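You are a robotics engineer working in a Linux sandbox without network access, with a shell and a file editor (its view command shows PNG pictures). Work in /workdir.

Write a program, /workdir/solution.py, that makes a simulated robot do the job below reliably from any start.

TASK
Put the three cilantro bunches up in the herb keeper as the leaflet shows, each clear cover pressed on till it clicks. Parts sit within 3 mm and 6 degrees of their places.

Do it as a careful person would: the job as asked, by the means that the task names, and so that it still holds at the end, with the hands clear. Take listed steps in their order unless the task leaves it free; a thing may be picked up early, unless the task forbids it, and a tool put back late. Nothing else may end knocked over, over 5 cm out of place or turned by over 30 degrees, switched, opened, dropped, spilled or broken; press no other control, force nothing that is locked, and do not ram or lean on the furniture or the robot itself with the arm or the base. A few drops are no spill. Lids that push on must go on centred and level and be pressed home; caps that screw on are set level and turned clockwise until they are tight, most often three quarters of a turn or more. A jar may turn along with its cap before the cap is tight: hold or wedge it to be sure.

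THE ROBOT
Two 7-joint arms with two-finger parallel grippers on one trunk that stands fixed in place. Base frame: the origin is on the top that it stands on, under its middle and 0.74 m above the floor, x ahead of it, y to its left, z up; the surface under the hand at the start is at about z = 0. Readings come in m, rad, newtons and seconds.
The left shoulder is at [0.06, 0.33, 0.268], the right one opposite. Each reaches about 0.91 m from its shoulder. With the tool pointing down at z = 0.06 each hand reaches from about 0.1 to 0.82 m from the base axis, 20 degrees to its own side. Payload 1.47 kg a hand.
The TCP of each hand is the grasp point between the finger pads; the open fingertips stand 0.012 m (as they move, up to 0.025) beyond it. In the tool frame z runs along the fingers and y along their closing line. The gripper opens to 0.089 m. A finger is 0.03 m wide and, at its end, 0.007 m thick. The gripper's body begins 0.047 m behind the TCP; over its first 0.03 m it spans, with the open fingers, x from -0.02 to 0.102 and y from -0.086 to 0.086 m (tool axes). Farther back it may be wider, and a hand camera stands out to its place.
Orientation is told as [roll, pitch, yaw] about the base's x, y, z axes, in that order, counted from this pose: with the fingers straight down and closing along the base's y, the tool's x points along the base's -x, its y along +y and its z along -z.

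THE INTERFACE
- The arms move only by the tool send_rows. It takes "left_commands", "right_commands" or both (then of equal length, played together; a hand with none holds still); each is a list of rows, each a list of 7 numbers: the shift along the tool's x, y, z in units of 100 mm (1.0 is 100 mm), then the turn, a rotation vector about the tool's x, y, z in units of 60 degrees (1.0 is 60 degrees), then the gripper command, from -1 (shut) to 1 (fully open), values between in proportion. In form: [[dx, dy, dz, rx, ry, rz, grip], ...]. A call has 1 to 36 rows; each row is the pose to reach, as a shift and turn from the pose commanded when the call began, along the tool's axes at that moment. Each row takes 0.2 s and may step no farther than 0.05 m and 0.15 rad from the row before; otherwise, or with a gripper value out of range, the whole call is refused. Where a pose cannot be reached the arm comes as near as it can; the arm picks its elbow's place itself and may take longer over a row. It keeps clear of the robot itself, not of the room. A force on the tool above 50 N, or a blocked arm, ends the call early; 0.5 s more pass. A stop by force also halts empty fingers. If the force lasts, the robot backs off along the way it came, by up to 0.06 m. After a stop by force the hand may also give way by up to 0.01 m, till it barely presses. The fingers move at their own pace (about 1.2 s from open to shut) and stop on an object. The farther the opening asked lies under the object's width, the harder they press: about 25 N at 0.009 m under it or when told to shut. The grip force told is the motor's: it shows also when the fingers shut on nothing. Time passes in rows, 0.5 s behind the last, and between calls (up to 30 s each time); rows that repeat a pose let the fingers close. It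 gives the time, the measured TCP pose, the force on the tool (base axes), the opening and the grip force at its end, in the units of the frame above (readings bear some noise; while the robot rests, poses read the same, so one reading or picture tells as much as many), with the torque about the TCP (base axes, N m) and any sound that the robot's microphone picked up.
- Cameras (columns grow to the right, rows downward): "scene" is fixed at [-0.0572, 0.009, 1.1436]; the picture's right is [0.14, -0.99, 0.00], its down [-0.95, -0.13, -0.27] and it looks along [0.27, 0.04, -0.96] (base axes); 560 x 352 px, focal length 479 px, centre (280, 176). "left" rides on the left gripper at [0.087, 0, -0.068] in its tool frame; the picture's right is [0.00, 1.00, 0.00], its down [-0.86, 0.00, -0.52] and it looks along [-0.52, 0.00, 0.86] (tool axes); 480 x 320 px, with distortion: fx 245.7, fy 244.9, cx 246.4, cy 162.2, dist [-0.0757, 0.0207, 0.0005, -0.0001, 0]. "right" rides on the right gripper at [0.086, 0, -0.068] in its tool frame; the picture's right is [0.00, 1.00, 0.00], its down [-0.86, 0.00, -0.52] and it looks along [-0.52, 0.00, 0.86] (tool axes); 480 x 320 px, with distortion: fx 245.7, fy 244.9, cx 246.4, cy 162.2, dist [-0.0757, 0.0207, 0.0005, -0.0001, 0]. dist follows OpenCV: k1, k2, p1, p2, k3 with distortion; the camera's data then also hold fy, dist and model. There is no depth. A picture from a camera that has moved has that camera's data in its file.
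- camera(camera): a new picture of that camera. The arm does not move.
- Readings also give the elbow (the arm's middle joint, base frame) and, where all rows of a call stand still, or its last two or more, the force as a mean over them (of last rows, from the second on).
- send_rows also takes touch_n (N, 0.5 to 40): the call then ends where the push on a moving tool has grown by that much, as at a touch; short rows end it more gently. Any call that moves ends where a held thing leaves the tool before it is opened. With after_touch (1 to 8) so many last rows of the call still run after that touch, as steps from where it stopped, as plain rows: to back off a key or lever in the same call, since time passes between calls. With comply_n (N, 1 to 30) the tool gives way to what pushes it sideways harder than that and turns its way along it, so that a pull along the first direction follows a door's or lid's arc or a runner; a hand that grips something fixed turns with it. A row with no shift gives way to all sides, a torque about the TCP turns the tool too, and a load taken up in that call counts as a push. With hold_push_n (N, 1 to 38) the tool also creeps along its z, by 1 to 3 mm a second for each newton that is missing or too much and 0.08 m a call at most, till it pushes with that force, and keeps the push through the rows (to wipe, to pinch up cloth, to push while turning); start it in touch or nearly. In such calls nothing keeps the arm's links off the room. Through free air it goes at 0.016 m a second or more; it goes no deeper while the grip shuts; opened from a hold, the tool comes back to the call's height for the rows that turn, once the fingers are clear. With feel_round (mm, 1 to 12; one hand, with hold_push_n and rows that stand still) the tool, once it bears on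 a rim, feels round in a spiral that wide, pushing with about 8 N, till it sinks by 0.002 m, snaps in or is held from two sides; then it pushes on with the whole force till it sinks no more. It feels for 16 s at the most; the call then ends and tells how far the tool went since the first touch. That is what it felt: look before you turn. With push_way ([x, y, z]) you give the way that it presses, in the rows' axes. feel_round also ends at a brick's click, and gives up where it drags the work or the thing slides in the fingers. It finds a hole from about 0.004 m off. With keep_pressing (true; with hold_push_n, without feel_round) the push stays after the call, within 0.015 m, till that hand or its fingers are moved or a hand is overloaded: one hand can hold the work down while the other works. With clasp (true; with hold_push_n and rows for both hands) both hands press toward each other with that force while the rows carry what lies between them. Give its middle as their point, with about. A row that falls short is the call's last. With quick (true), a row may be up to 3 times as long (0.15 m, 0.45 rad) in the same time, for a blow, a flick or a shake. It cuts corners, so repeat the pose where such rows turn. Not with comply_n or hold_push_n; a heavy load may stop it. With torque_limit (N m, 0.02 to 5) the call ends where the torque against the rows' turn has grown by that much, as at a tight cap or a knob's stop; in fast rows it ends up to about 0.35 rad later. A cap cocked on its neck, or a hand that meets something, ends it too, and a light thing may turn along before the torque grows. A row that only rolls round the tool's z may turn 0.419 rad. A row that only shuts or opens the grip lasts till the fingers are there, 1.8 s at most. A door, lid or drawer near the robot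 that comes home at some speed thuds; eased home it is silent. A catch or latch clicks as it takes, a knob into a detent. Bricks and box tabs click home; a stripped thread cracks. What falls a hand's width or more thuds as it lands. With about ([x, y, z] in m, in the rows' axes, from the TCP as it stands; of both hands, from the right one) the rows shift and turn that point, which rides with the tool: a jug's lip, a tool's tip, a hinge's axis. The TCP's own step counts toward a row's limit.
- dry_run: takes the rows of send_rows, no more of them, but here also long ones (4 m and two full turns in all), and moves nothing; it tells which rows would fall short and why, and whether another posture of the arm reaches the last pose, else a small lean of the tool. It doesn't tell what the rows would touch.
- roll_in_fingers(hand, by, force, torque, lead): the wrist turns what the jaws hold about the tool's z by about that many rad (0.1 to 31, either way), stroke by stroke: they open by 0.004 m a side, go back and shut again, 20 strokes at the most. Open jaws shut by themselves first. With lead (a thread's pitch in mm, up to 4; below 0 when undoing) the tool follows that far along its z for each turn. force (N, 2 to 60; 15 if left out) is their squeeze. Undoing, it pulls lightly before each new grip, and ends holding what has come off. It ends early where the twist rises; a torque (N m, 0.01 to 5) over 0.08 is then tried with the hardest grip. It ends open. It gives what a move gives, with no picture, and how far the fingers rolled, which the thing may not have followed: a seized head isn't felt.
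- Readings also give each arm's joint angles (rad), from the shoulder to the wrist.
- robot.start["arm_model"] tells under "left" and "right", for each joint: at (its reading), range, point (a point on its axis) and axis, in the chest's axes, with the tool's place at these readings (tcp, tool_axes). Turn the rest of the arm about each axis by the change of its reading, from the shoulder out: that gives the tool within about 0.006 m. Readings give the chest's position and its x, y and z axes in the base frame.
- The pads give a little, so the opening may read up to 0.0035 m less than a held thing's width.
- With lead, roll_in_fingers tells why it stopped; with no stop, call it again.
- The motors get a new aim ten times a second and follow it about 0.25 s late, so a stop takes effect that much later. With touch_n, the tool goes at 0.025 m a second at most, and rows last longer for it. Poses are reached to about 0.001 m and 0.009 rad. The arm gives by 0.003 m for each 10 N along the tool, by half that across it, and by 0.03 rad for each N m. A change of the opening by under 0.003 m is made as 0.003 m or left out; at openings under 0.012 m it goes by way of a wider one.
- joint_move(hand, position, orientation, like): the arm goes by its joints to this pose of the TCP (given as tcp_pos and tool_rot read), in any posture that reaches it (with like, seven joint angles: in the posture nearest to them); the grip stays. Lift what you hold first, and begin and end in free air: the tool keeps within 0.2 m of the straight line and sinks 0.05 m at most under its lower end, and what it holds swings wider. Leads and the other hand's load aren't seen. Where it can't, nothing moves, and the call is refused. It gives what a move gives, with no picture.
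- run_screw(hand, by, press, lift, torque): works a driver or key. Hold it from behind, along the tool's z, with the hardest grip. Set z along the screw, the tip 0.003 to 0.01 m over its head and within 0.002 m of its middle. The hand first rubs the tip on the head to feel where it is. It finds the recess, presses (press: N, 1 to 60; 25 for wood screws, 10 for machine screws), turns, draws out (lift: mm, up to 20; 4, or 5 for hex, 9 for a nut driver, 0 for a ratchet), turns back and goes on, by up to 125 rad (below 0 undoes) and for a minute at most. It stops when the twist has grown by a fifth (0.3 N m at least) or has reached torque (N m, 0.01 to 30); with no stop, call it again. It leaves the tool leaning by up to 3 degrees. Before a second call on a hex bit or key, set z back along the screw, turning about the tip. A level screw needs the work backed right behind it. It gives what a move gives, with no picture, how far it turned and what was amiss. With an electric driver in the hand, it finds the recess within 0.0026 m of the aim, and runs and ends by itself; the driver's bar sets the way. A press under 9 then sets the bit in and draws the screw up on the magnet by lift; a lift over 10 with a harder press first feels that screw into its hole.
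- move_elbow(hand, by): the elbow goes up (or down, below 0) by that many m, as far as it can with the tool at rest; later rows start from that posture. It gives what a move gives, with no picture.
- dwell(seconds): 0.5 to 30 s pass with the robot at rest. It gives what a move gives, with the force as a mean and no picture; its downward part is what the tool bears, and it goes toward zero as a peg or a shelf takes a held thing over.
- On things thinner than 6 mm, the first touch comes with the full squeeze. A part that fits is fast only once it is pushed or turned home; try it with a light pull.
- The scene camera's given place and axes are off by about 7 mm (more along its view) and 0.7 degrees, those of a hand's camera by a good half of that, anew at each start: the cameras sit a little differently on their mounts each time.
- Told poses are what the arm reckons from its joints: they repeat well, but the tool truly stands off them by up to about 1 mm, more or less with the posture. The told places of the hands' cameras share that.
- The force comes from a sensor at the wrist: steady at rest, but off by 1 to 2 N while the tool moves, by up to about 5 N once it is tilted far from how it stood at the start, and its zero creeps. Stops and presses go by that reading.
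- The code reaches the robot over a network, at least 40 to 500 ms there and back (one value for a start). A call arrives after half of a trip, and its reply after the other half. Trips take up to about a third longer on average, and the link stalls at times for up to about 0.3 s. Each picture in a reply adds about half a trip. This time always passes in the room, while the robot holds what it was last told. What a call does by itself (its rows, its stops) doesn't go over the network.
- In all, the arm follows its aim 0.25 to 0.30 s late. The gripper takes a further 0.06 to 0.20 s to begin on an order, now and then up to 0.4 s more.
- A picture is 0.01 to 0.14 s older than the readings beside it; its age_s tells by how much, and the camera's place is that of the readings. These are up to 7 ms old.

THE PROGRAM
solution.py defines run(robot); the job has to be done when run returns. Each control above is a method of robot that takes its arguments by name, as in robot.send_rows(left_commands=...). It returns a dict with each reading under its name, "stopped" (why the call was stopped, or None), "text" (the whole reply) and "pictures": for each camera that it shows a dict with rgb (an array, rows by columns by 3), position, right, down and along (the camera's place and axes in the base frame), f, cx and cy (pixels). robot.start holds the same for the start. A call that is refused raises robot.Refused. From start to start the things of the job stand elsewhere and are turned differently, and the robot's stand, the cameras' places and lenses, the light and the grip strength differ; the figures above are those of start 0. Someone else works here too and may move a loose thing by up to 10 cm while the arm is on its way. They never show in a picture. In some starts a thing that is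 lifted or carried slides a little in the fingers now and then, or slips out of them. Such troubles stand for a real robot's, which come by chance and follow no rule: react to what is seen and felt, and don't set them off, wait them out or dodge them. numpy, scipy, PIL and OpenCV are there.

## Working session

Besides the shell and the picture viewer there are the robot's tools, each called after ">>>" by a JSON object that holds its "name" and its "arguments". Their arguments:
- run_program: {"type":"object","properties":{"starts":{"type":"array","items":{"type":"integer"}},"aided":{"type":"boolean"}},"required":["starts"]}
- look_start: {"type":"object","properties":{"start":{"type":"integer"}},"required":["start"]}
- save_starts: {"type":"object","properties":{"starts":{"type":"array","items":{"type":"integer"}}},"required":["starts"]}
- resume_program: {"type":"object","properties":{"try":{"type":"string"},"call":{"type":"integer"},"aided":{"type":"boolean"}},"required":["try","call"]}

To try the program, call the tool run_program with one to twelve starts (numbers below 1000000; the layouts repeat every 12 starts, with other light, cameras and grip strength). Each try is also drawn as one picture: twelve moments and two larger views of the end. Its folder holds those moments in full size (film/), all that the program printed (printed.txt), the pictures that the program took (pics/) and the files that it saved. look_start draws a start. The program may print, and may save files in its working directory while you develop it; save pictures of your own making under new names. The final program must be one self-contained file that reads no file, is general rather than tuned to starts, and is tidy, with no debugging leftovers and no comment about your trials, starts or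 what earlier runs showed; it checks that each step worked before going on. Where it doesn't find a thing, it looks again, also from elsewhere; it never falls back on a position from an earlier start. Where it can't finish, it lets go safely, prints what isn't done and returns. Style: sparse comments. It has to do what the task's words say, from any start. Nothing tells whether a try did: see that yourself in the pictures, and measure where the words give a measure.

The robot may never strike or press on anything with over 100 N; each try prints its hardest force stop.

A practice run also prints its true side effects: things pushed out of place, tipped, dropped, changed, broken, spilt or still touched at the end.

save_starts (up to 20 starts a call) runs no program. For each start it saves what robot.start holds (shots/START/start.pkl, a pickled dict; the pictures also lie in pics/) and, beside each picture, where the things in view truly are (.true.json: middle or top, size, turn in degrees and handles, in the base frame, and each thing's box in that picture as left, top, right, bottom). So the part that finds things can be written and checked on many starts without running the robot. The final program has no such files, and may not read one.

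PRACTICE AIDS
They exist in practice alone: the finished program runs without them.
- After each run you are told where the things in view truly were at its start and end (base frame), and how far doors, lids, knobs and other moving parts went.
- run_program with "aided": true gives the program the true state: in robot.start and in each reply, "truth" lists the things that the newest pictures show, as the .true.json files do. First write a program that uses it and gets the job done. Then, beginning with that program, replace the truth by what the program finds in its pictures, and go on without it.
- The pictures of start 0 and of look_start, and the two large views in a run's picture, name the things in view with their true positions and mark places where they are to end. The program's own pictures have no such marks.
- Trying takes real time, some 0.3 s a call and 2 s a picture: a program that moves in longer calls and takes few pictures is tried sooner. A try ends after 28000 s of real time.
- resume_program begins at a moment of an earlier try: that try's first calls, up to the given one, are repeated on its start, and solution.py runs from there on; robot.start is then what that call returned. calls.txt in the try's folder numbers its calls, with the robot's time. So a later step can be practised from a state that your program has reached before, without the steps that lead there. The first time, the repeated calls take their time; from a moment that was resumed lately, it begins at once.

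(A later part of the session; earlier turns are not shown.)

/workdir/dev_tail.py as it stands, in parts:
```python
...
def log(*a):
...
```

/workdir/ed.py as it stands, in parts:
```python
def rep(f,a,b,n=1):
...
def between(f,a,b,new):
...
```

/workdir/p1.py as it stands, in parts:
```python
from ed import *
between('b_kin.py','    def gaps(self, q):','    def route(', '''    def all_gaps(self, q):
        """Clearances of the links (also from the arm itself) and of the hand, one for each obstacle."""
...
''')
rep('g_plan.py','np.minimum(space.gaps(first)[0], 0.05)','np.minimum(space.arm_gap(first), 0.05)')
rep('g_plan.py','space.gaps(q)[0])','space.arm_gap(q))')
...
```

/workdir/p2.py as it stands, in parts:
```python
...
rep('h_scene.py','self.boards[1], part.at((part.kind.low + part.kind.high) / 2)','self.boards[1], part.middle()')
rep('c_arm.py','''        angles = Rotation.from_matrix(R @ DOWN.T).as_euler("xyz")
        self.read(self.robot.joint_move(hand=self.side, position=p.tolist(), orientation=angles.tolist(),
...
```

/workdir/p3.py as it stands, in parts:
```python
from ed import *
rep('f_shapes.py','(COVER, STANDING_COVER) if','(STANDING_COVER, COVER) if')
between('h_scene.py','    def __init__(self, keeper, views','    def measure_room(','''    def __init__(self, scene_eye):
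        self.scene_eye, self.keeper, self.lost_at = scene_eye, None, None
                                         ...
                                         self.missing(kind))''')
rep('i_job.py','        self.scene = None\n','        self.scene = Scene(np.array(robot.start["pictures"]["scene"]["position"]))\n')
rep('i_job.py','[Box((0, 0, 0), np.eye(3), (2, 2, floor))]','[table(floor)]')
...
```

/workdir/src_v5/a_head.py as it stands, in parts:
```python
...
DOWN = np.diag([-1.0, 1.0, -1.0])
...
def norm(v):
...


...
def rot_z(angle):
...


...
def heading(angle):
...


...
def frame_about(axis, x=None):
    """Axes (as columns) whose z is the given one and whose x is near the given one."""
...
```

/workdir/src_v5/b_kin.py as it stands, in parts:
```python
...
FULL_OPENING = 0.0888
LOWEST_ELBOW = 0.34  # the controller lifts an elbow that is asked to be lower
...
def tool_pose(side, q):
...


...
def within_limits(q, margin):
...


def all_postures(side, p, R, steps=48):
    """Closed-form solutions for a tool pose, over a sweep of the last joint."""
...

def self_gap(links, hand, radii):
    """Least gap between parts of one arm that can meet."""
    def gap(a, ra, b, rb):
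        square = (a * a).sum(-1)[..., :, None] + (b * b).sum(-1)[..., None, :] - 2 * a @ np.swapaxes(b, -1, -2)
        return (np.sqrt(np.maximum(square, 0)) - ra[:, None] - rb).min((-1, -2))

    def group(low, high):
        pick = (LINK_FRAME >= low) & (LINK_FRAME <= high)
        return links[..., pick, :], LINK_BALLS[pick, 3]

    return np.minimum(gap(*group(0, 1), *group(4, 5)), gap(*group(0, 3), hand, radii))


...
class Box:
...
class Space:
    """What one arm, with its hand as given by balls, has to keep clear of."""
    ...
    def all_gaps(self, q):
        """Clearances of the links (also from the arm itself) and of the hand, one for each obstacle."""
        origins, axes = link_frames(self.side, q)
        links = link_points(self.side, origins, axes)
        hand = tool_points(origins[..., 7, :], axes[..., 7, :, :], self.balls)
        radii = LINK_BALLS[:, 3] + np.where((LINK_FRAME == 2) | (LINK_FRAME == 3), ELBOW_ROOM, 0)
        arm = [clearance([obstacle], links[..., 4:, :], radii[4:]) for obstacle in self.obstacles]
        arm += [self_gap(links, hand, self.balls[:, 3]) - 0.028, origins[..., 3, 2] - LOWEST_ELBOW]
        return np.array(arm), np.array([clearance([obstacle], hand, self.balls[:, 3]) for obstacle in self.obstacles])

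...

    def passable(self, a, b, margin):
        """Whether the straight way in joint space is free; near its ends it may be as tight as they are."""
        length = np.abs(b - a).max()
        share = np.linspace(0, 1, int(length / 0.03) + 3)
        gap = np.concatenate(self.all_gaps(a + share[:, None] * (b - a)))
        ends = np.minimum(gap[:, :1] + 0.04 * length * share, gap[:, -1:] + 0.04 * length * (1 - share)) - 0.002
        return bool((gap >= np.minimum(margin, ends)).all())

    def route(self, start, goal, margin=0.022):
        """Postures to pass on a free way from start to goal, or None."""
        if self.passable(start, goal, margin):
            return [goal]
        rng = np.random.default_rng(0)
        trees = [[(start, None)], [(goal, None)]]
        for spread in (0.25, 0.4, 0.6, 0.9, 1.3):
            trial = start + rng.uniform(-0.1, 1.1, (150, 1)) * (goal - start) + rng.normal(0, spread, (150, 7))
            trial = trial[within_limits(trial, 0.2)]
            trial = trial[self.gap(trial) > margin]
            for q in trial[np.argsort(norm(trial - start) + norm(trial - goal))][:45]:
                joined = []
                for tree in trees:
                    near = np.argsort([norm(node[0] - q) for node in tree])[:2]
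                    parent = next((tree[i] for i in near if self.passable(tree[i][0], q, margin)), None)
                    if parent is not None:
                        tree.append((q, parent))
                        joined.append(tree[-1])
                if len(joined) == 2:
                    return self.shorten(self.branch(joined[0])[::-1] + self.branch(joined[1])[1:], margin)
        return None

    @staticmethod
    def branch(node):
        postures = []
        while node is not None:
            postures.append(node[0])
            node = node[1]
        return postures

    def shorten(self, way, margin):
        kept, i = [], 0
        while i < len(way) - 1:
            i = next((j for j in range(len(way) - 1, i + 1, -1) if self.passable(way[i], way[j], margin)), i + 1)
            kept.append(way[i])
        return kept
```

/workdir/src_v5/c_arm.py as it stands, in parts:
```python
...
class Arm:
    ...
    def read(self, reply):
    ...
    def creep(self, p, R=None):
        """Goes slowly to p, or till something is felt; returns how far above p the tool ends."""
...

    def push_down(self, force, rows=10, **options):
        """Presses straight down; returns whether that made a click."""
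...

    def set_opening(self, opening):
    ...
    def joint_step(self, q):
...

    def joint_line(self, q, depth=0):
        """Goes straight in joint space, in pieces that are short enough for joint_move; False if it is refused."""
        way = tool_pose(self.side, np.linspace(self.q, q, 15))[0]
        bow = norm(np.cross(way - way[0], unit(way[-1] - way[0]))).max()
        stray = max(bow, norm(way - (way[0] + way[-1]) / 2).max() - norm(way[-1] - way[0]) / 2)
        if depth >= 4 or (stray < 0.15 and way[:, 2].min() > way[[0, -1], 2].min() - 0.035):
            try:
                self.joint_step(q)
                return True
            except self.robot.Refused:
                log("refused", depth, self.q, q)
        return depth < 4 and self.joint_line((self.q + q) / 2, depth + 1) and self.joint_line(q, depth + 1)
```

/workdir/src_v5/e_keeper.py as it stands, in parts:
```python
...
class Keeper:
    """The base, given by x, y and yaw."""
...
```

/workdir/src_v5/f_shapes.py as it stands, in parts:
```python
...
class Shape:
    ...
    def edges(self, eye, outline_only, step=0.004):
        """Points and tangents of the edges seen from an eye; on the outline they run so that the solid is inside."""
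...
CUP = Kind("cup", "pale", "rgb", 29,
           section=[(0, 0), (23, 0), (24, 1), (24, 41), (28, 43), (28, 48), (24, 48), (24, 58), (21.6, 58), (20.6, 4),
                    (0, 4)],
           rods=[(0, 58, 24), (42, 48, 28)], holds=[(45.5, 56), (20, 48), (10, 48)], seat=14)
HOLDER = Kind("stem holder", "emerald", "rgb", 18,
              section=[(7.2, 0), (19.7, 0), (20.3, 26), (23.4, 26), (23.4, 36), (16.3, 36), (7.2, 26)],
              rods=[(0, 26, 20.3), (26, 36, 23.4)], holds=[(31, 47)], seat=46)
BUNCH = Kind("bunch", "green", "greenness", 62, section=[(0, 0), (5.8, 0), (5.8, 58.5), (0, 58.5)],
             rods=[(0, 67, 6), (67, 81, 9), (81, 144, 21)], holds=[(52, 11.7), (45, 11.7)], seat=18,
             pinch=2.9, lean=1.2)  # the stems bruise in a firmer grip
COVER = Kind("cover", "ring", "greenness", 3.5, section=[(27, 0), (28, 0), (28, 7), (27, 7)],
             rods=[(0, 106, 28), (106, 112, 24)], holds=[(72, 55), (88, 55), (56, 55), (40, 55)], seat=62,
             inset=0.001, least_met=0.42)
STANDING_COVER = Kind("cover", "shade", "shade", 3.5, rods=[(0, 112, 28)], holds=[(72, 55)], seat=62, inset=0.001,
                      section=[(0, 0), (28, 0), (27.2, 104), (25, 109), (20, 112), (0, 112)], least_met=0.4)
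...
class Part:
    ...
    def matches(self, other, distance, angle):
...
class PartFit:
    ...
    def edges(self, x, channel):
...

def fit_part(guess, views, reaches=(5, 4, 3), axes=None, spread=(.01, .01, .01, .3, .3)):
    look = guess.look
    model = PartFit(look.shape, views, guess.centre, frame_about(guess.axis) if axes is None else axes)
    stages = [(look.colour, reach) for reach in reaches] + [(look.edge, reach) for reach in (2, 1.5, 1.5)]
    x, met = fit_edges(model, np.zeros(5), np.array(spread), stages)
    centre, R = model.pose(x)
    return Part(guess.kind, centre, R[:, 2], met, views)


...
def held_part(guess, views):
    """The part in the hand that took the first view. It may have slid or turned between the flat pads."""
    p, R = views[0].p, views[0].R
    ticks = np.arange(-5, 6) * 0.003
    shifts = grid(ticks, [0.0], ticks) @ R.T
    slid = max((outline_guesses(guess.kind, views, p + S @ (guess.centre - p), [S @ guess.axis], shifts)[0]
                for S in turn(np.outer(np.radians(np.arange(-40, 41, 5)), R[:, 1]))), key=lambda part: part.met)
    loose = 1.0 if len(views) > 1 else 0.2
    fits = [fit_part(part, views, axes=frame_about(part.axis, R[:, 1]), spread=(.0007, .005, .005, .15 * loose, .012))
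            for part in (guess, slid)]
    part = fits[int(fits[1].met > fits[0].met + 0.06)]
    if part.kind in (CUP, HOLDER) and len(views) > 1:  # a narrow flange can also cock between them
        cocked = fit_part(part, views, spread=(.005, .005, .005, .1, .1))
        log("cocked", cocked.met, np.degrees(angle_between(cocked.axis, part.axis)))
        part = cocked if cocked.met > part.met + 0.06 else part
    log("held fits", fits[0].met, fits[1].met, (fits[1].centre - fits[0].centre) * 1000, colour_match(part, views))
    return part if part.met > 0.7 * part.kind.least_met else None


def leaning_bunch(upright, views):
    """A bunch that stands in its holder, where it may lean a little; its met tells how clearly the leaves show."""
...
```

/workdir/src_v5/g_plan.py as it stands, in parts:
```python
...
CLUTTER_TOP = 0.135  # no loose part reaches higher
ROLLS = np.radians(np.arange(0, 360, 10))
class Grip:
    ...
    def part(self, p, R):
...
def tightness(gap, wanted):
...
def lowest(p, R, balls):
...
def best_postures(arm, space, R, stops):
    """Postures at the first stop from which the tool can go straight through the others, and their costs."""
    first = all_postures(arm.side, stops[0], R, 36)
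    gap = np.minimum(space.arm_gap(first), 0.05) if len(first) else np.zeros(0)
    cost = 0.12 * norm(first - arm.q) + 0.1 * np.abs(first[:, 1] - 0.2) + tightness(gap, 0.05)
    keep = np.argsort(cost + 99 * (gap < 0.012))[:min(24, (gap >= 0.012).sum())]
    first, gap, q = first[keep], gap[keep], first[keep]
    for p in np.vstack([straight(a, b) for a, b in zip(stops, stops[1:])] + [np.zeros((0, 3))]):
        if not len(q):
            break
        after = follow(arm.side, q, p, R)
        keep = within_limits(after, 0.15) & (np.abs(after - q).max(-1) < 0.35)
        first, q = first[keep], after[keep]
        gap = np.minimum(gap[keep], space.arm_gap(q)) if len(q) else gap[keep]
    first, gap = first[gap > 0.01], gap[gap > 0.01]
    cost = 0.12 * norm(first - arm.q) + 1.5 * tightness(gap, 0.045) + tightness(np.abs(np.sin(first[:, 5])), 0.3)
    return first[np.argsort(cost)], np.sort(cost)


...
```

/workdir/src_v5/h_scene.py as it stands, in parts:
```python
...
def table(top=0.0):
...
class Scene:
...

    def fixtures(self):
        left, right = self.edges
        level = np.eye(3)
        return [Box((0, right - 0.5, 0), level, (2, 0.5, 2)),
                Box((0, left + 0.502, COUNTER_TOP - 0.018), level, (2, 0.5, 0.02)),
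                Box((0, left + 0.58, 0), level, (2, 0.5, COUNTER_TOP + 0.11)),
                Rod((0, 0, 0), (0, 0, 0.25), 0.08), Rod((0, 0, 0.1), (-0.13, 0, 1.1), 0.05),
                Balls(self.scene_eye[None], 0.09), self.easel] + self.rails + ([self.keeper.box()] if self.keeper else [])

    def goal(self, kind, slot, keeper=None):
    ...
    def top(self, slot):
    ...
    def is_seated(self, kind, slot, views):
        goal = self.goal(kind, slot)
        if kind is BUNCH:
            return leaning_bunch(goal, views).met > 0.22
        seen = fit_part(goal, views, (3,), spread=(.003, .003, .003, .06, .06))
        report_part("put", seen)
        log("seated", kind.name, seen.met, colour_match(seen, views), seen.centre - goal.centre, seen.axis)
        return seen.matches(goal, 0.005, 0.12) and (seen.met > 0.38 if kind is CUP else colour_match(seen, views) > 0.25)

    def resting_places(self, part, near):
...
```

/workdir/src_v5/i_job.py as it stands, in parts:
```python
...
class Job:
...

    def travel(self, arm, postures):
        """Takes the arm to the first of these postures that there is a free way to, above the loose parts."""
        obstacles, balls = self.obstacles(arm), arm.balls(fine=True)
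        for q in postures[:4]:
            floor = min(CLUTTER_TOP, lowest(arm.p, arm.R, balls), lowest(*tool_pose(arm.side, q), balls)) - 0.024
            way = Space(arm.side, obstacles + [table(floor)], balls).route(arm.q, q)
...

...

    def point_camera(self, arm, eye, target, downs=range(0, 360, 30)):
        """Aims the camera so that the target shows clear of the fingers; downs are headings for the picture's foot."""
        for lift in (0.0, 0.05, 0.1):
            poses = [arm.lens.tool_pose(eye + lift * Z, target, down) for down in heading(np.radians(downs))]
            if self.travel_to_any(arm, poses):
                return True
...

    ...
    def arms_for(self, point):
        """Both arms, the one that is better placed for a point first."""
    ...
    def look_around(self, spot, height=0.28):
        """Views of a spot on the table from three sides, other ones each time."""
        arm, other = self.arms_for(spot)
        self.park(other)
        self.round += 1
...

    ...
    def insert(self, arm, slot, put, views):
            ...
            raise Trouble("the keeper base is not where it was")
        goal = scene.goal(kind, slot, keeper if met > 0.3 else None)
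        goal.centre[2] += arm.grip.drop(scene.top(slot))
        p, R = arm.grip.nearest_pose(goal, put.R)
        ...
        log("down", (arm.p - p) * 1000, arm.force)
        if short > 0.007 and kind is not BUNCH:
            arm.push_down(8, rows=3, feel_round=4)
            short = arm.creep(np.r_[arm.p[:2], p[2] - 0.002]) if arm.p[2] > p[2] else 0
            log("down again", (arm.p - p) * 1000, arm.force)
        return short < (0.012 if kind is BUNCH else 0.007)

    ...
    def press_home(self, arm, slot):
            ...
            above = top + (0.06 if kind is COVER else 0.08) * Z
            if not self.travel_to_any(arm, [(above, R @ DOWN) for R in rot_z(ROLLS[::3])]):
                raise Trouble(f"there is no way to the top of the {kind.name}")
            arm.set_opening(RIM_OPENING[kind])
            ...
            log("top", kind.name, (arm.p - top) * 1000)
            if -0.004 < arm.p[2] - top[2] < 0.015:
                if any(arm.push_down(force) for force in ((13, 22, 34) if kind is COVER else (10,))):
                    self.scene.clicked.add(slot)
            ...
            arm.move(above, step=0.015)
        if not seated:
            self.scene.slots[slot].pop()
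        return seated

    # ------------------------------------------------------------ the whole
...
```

View /workdir/v/a.png

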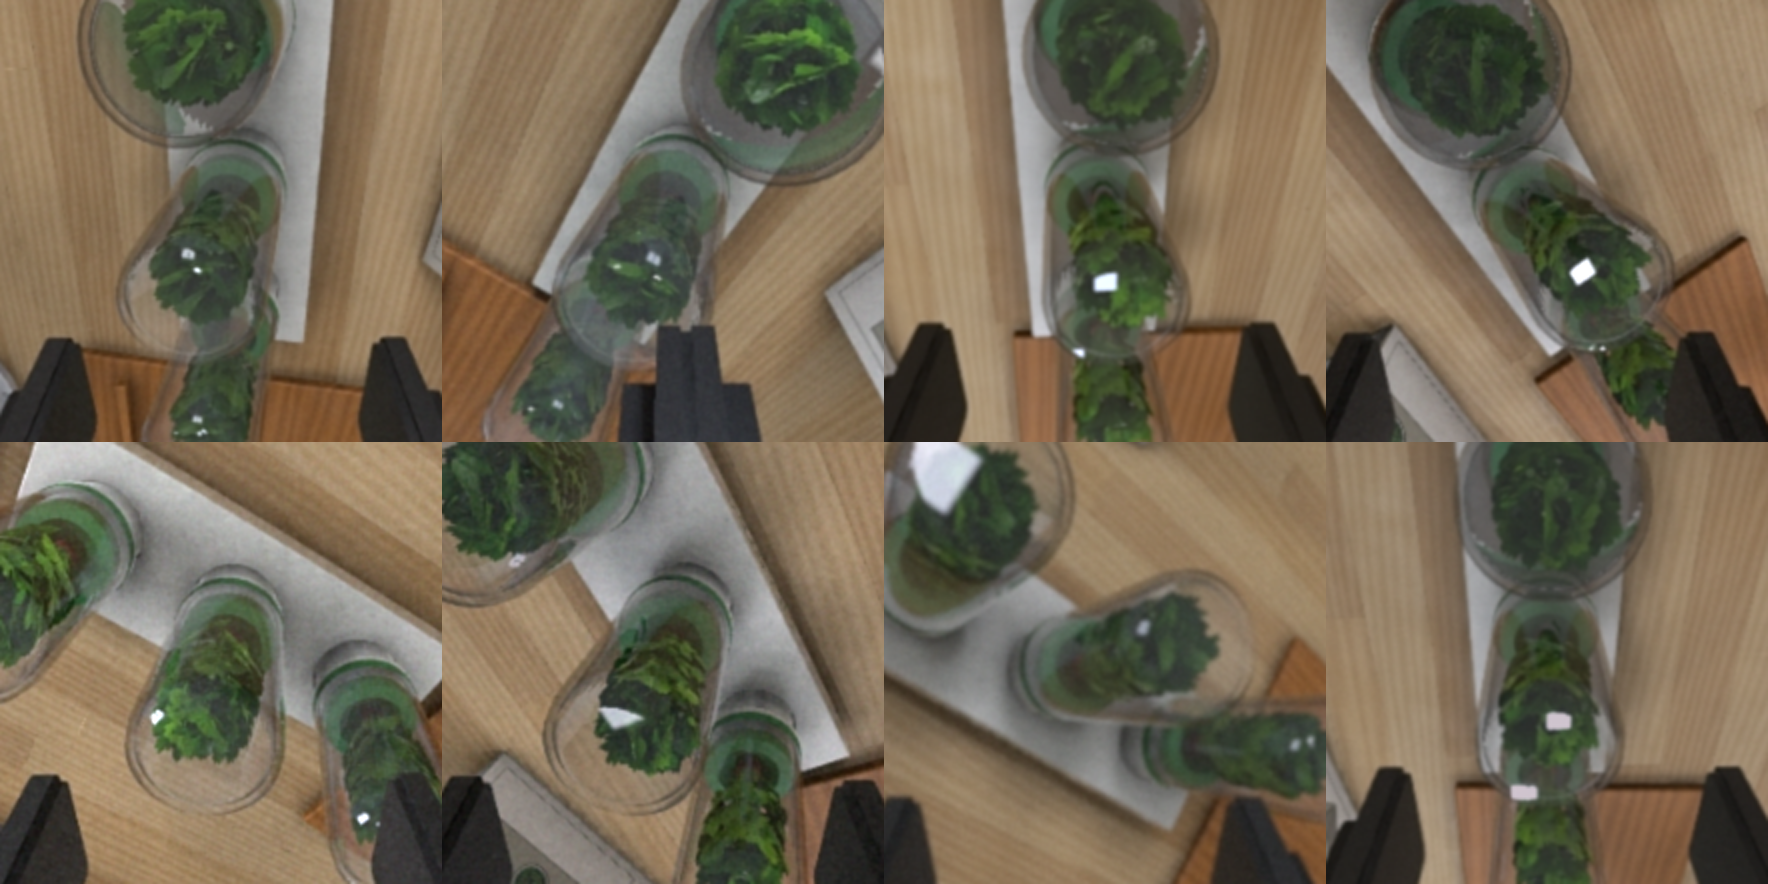

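```bash
cd /workdir && cat > e6.py <<'E'
exec(open('ed.py').read())
rep('b_kin.py','''        arm += [self_gap(links, hand, self.balls[:, 3]) - 0.028, origins[..., 3, 2] - LOWEST_ELBOW]
''','''        arm += [self_gap(links, hand, self.balls[:, 3]) - 0.028, origins[..., 3, 2] - LOWEST_ELBOW,
                origins[..., 7, 0] - 0.03, 0.7 - origins[..., 7, 2]]  # the tool stays in front, and not overhead
''')
rep('b_kin.py','''    def passable(self, a, b, margin):''','''    def passable(self, a, b, margin=0.022):''')
between('b_kin.py','    def route(self','    @staticmethod','''    def route(self, start, goal, spreads):
        """Postures to pass on a free way from start to goal, or None. Detours are drawn with these spreads."""
        if self.passable(start, goal):
            return [goal]
        rng = np.random.default_rng(0)
        trees = [[(start, None)], [(goal, None)]]
        for spread in spreads:
            trial = start + rng.uniform(-0.1, 1.1, (200, 1)) * (goal - start) + rng.normal(0, spread, (200, 7))
            trial = trial[within_limits(trial, 0.2)]
            trial = trial[self.gap(trial) > 0.035]
            for q in trial[np.argsort(norm(trial - start) + norm(trial - goal))][:45]:
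                joined = []
                for tree in trees:
                    near = np.argsort([norm(node[0] - q) for node in tree])[:2]
                    parent = next((tree[i] for i in near if self.passable(tree[i][0], q)), None)
                    if parent is not None:
                        tree.append((q, parent))
                        joined.append(tree[-1])
                if len(joined) == 2:
                    return self.shorten(self.branch(joined[0])[::-1] + self.branch(joined[1])[1:])
        return None

''')
rep('b_kin.py','def shorten(self, way, margin):','def shorten(self, way):')
rep('b_kin.py','self.passable(way[i], way[j], margin))','self.passable(way[i], way[j]))')
rep('b_kin.py','''def self_gap(''','''def awkwardness(q):
    """How far postures are from the usual ones: elbow up, shoulder and wrist not turned over."""
    return (np.maximum(np.abs(q[..., [0, 2, 4]]) - 1.5, 0) ** 2).sum(-1)


def self_gap(''')
between('c_arm.py','    def joint_line(','''        way = tool_pose''','''    def joint_line(self, q, depth=0):
        """Goes straight in joint space, in pieces that are short enough for joint_move; False if it ends elsewhere."""
''')
rep('c_arm.py','''                self.joint_step(q)
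                return True
''','''                self.joint_step(q)
                return np.abs(self.q - q).max() < 0.3
''')
rep('c_arm.py','if depth >= 4 or (stray < 0.15 and way[:, 2].min() > way[[0, -1], 2].min() - 0.035):',
 'short = np.abs(q - self.q).max() < 1.6 and stray < 0.12 and way[:, 2].min() > way[[0, -1], 2].min() - 0.03\n        if short or depth >= 4:')
between('i_job.py','    def travel(self','    def point_camera','''    def find_way(self, arm, postures, far):
        """A free way above the loose parts to one of the postures: straight, with a small detour or, if far, any."""
        obstacles, balls = self.obstacles(arm) + [self.scene.wall(0.03)], arm.balls(fine=True)
        for spreads in [(), (0.25, 0.4, 0.6), (0.4, 0.9, 1.3)][:2 + far]:
            for q in postures[:4]:
                floor = min(CLUTTER_TOP, lowest(arm.p, arm.R, balls), lowest(*tool_pose(arm.side, q), balls)) - 0.024
                space = Space(arm.side, obstacles + [table(floor)], balls)
                way = space.route(arm.q, q, spreads)
                if way:
                    return space, way
        return None, []

    def travel(self, arm, postures, far=True):
        """Takes the arm to one of these postures, and plans anew if it gets off the way; returns whether it did."""
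        for _ in range(3):
            space, way = self.find_way(arm, postures, far)
            if not way:
                break
            if all(space.passable(arm.q, q, 0.012) and arm.joint_line(q) for q in way):
                log("travel", arm.side, len(way), "miss", np.abs(arm.q - way[-1]).max(), "t", arm.reply["time_s"])
                return True
            log("off the way", arm.side, len(way))
        if len(postures):
            log("no way", arm.side, len(postures))
        return False

    def travel_to_any(self, arm, poses, margin=0.025, also=(), far=False, fuss=0.3):
        postures = np.vstack([all_postures(arm.side, p, R, 30) for p, R in poses])
        gap = Space(arm.side, self.obstacles(arm) + [table(CLUTTER_TOP - 0.03), *also], arm.balls()).gap(postures)
        cost = norm(postures - arm.q) + 3 * tightness(gap, 0.06) + fuss * awkwardness(postures)
        order = np.argsort(cost)
        return self.travel(arm, postures[order[gap[order] > margin]][::5], far)

    def park(self, arm):
        place = np.array([0.27, 0.34 * arm.outward, 0.42])
        if norm(arm.p - place) > 0.03:
            poses = [(place, R @ DOWN) for R in rot_z(np.radians(np.arange(0, 360, 30)))]
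            self.travel_to_any(arm, poses, 0.035, far=True, fuss=0.8)
        if arm.asked < FULL_OPENING - 0.003 and not arm.grip:
            arm.set_opening(FULL_OPENING)

''')
rep('i_job.py','''        for lift in (0.0, 0.05, 0.1):
            poses = [arm.lens.tool_pose(eye + lift * Z, target, down) for down in heading(np.radians(downs))]
            if self.travel_to_any(arm, poses):''','''        for lift, far in ((0.0, False), (0.05, False), (0.1, False), (0.0, True), (0.1, True)):
            poses = [arm.lens.tool_pose(eye + lift * Z, target, down) for down in heading(np.radians(downs))]
            if self.travel_to_any(arm, poses, far=far):''')
rep('i_job.py','''for R in rot_z(ROLLS[::3])]):
                raise''','''for R in rot_z(ROLLS[::3])], far=True):
                raise''')
rep('i_job.py','''        arm, other = self.arms_for(spot)
        self.park(other)''','''        spot = np.clip(spot, (0.1, self.scene.edges[1], 0), (0.75, self.scene.edges[0], 0.1))
        arm, other = self.arms_for(spot)
        self.park(other)''')
rep('g_plan.py','''    cost = 0.12 * norm(first - arm.q) + 1.5 * tightness(gap, 0.045) + tightness(np.abs(np.sin(first[:, 5])), 0.3)
''','''    cost = 0.12 * norm(first - arm.q) + 1.5 * tightness(gap, 0.045) + tightness(np.abs(np.sin(first[:, 5])), 0.3)
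    cost += 0.08 * awkwardness(first)
''')
rep('h_scene.py','''    def fixtures(self):
        left, right = self.edges
        level = np.eye(3)
        return [Box((0, right - 0.5, 0), level, (2, 0.5, 2)),
                Box((0, left + 0.502''','''    def wall(self, margin=0.0):
        return Box((0, self.edges[1] + margin - 0.5, 0), np.eye(3), (2, 0.5, 2))

    def fixtures(self):
        left, level = self.edges[0], np.eye(3)
        return [self.wall(), Box((0, left + 0.502''')
# covers
rep('f_shapes.py','''spread=(.01, .01, .01, .3, .3)):
    look = guess.look
''','''spread=(.01, .01, .01, .3, .3), look=None):
    look = look or guess.look
''')
rep('f_shapes.py','''    return part if part.met > 0.7 * part.kind.least_met else None
''','''    if part.met < 0.7 * part.kind.least_met:
        return None
    if part.kind is COVER and part.matches(guess, 0.004, 0.08):  # its thin ring tells less than the grip does
        return fit_part(guess, views, axes=frame_about(guess.axis, R[:, 1]), spread=(.0003, .001, .001, .004, .002))
    return part
''')
rep('h_scene.py','''            return leaning_bunch(goal, views).met > 0.22
''','''            return leaning_bunch(goal, views).met > 0.22
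        if kind is COVER:
            seen = fit_part(goal, views, (3,), spread=(.002, .002, .002, .02, .02), look=STANDING_COVER)
            log("seated", kind.name, seen.met, seen.centre - goal.centre, seen.axis)
            return seen.met > 0.42 and seen.matches(goal, 0.004, 0.07)
''')
rep('i_job.py','''        goal = scene.goal(kind, slot, keeper if met > 0.3 else None)
''','''        goal = scene.goal(kind, slot, Keeper((keeper.pose + scene.keeper.pose) / 2) if met > 0.3 else None)
''')
rep('i_job.py','''        if short > 0.007 and kind is not BUNCH:
            arm.push_down(8, rows=3, feel_round=4)
            short = arm.creep(np.r_[arm.p[:2], p[2] - 0.002]) if arm.p[2] > p[2] else 0
            log("down again", (arm.p - p) * 1000, arm.force)
''','''        for reach in {CUP: (4,), HOLDER: (4,), BUNCH: (), COVER: (5, 9)}[kind]:
            if short > 0.007:
                arm.push_down(8, rows=3, feel_round=reach)
                short = arm.creep(np.r_[arm.p[:2], p[2] - 0.002]) if arm.p[2] > p[2] else 0
                log("down again", (arm.p - p) * 1000, arm.force)
''')
rep('i_job.py','''            if -0.004 < arm.p[2] - top[2] < 0.015:
''','''            seated = slot in self.scene.clicked and abs(arm.p[2] - top[2]) < 0.003
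            if not seated and -0.004 < arm.p[2] - top[2] < 0.015:
''')
rep('i_job.py','''        if not seated:
            self.scene.slots[slot].pop()
''','''        if not seated:
            self.scene.slots[slot].pop()
            self.scene.clicked.discard(slot)
''')
E
python3 e6.py && sed -i 's/"no way\\|/"no way\\|/; s/no way\\|/no way\\|off the way\\|STRAY\\|WATCHDOG\\|/' st.sh && ./mk.sh && (time timeout 500 python3 sim.py 029_start143 024_start18 > o1.txt 2>&1 &  timeout 500 python3 sim.py 029_start129 029_start122 > o2.txt 2>&1; wait); cut -c1-170 o1.txt o2.txt
```

```text
029_start143
  take left cup [0.22 0.19 0.04] grip 0.05 pick 0.32 [-0.26  0.   -0.97] slot 2 put 0.50 [-0.2   0.17 -0.97]  4s
  take left cup [0.27 0.11 0.04] grip 0.00 pick 0.38 [ 0.  0. -1.] slot 1 put 0.24 [ 0.  0. -1.]  1s
  take left cup [0.26 0.42 0.03] grip 2.53 pick 0.88 [-1.  0. -0.] LAY [0.28 0.17 0.04] [1. 0. 0.] 5s
  take left cup [0.28 0.17 0.04] grip 0.65 pick 0.44 [-0.82  0.   -0.57] slot 0 put 2.05 [ 0.28 -0.77 -0.57]  1s
  take left stem holder [0.39 0.11 0.03] grip 0.05 pick 0.34 [-0.26  0.   -0.97] slot 2 put 1.06 [-0.   -0.26 -0.97]  9s
  take left stem holder [0.34 0.3  0.03] grip 0.05 pick 0.24 [-0.26  0.   -0.97] slot 1 put 0.60 [-0.   -0.26 -0.97]  2s
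  take left stem holder [0.37 0.38 0.02] grip 0.19 pick 0.61 [-0.5   0.   -0.87] slot 0 put 0.80 [-0.   -0.5  -0.87]  1s
  runs [np.float64(0.06), np.float64(0.031), np.float64(0.039)]
  take right cover [ 0.44 -0.52  0.03] grip 2.00 pick 1.15 [ 0.82  0.   -0.57] LAY [ 0.58 -0.35  0.  ] [0. 0. 1.] 5s
  take right bunch [ 0.28 -0.37  0.03] grip 0.21 pick 0.61 [-0.97  0.   -0.26] slot 0 put 1.76 [-0.74  0.62 -0.26]  8s
  take right bunch [ 0.28 -0.44  0.03] grip 0.66 pick 0.76 [-0.97  0.   -0.26] slot 1 put 1.37 [-0.84  0.48 -0.26]  4s
  take right bunch [ 0.28 -0.29  0.03] grip 0.65 pick 0.81 [-0.91  0.   -0.42] slot 2 put 1.69 [-0.89  0.16 -0.42]  5s
  take right cover [ 0.58 -0.35  0.  ] grip 0.50 pick 0.33 [ 0.  0. -1.] slot 0 put 0.49 [ 0.  0. -1.]  7s
  take right cover [ 0.49 -0.22  0.04] grip 1.29 pick 0.52 [-0.82  0.   -0.57] slot 1 put 1.26 [ 0.82 -0.   -0.57]  5s
  take right cover [ 0.44 -0.33  0.04] grip 1.20 pick 0.49 [-0.97  0.   -0.26] slot 2 put 0.85 [-0.84  0.48 -0.26]  2s
024_start18
  take left cup [0.31 0.22 0.04] grip 0.00 pick 0.14 [ 0.  0. -1.] slot 2 put 0.30 [ 0.  0. -1.]  1s
  take right cup [0.16 0.22 0.03] grip 2.10 pick 0.84 [ 0.97  0.   -0.26] slot 1 put 2.63 [ 0.33 -0.91 -0.26] NO WATCHER 16s
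  take left cup [0.23 0.42 0.03] grip 2.85 pick 1.22 [-0.97  0.    0.26] LAY [0.28 0.25 0.04] [1. 0. 0.] 7s
  take left cup [0.28 0.25 0.04] grip 1.08 pick 1.70 [-0.71  0.   -0.71] slot 0 put 1.34 [ 0.7  -0.12 -0.71]  5s
  take left stem holder [0.42 0.11 0.03] grip 0.05 pick 0.21 [-0.26  0.   -0.97] slot 2 put 0.79 [ 0.25 -0.04 -0.97]  5s
  take left stem holder [0.34 0.14 0.03] grip 0.05 pick 0.33 [-0.26  0.   -0.97] slot 1 put 0.62 [ 0.25 -0.04 -0.97]  5s
  take left stem holder [0.4  0.31 0.03] grip 0.05 pick 0.39 [-0.26  0.   -0.97] slot 0 put 0.65 [ 0.25 -0.04 -0.97]  5s
  runs [np.float64(0.018), np.float64(0.08), np.float64(0.045)]
  take right cover [ 0.48 -0.46  0.04] grip 0.85 pick 0.66 [-0.82  0.   -0.57] LAY [ 0.58 -0.37  0.  ] [0. 0. 1.] 4s
  take right bunch [ 0.28 -0.4   0.03] grip 0.65 pick 0.67 [-0.91  0.   -0.42] slot 0 put 1.50 [-0.45  0.78 -0.42]  21s
  take right bunch [ 0.28 -0.32  0.03] grip 0.65 pick 0.72 [-0.91  0.   -0.42] slot 1 put 1.34 [-0.58  0.69 -0.42]  5s
  take right bunch [ 0.28 -0.47  0.03] grip 0.66 pick 0.53 [-0.97  0.   -0.26] slot 2 put 1.47 [-0.17  0.95 -0.26]  3s
  take right cover [ 0.58 -0.37  0.  ] grip 0.50 pick 0.25 [ 0.  0. -1.] slot 0 put 0.61 [ 0.  0. -1.]  6s
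  take right cover [ 0.42 -0.53  0.04] grip 0.93 pick 0.31 [-0.71  0.   -0.71] slot 1 put 0.50 [-0.35  0.61 -0.71]  4s
  take right cover [ 0.47 -0.23  0.04] grip 0.90 pick 0.62 [-0.91  0.   -0.42] slot 2 put 0.45 [-0.45  0.78 -0.42]  2s
029_start129
  take left cup [0.25 0.14 0.04] grip 0.00 pick 0.36 [ 0.  0. -1.] slot 2 put 0.36 [ 0.  0. -1.]  5s
  take left cup [0.23 0.21 0.04] grip 0.05 pick 0.37 [-0.26  0.   -0.97] slot 1 put 0.24 [-0.2   0.17 -0.97]  5s
  take left cup [0.21 0.31 0.04] grip 0.19 pick 0.38 [-0.5   0.   -0.87] slot 0 put 0.37 [-0.38  0.32 -0.87]  4s
  take left stem holder [0.4  0.11 0.03] grip 0.05 pick 0.17 [-0.26  0.   -0.97] slot 2 put 0.72 [-0.17  0.2  -0.97]  1s
  take left stem holder [0.34 0.23 0.03] grip 0.05 pick 0.28 [-0.26  0.   -0.97] slot 1 put 0.70 [-0.2   0.17 -0.97]  3s
  take left stem holder [0.37 0.35 0.03] grip 0.05 pick 0.21 [-0.26  0.   -0.97] slot 0 put 0.66 [-0.2   0.17 -0.97]  1s
  runs [inf, np.float64(0.015), np.float64(0.085)]
  take right cover [ 0.47 -0.42  0.04] grip 1.98 pick 0.74 [ 1.  0. -0.] LAY [ 0.58 -0.43  0.  ] [0. 0. 1.] 8s
  take right bunch [ 0.29 -0.3   0.03] grip 0.21 pick 0.66 [-0.97  0.   -0.26] slot 0 put 1.86 [-0.74  0.62 -0.26]  14s
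  take right bunch [ 0.28 -0.45  0.03] grip 0.21 pick 0.92 [-0.97  0.   -0.26] slot 1 put 1.57 [-0.84  0.48 -0.26]  6s
  take right bunch [ 0.28 -0.38  0.03] grip 0.65 pick 0.62 [-0.91  0.   -0.42] slot 2 put 1.57 [-0.85  0.31 -0.42]  5s
  take right cover [ 0.58 -0.43  0.  ] grip 0.50 pick 0.49 [ 0.  0. -1.] slot 0 put 0.55 [ 0.  0. -1.]  7s
  take right cover [ 0.43 -0.31  0.04] grip 1.10 pick 1.37 [-0.91  0.   -0.42] slot 1 put 2.17 [-0.89  0.16 -0.42]  4s
  take right cover [ 0.38 -0.26  0.04] grip 0.85 pick 0.59 [-0.82  0.   -0.57] slot 2 put 0.47 [-0.81  0.14 -0.57]  2s
029_start122
  take left cup [0.23 0.19 0.04] grip 0.00 pick 0.66 [ 0.  0. -1.] slot 2 put 0.26 [ 0.  0. -1.]  4s
  take left cup [0.21 0.28 0.04] grip 0.05 pick 0.74 [-0.26  0.   -0.97] slot 1 put 0.27 [-0.04 -0.25 -0.97]  3s
  take left cup [0.42 0.39 0.03] grip 1.50 pick 0.41 [-0.97  0.   -0.26] LAY [0.3  0.2  0.04] [1. 0. 0.] 8s
  take left cup [0.3  0.2  0.04] grip 1.45 pick 0.71 [ 0.97  0.   -0.26] slot 0 put 1.76 [-0.33 -0.91 -0.26]  2s
  take left stem holder [0.29 0.31 0.03] grip 0.05 pick 0.29 [ 0.26  0.   -0.97] slot 2 put 0.87 [-0.09 -0.24 -0.97]  8s
  take left stem holder [0.3  0.39 0.03] grip 0.05 pick 0.28 [ 0.26  0.   -0.97] slot 1 put 0.62 [-0.09 -0.24 -0.97]  4s
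  take left stem holder [0.21 0.43 0.02] grip 0.43 pick 0.50 [-0.71  0.   -0.71] slot 0 put 1.05 [ 0.35  0.61 -0.71]  3s
  runs [inf, inf, inf]
0s
  take right bunch [ 0.23 -0.41  0.03] grip 0.65 pick 0.30 [-0.91  0.   -0.42] slot 0 put 1.58 [-0.58  0.69 -0.42]  18s
  take right bunch [ 0.23 -0.26  0.03] grip 0.65 pick 1.07 [-0.91  0.   -0.42] slot 1 put 1.55 [-0.89  0.16 -0.42]  17s
  take right bunch [ 0.23 -0.34  0.03] grip 0.46 pick 1.06 [ 0.97  0.   -0.26] slot 2 put 1.92 [-0.91  0.33 -0.26]  7s
  take right cover [ 0.37 -0.4   0.04] grip 1.10 pick 0.69 [ 0.82  0.   -0.57] slot 0 put 1.89 [ 0.81 -0.14 -0.57]  23s
  take right cover [ 0.48 -0.32  0.04] grip 1.15 pick 1.03 [-0.82  0.   -0.57] slot 1 put 0.95 [-0.81  0.14 -0.57]  6s
  take right cover [ 0.38 -0.16  0.03] grip 1.10 pick 1.05 [-0.91  0.   -0.42] slot 2 put 0.50 [-0.89  0.16 -0.42]  2s
real	2m31.114s
user	2m27.197s
sys	0m2.157s
```

```bash
cd /workdir; nproc; cp -r src src_v6
```

```text
2
```

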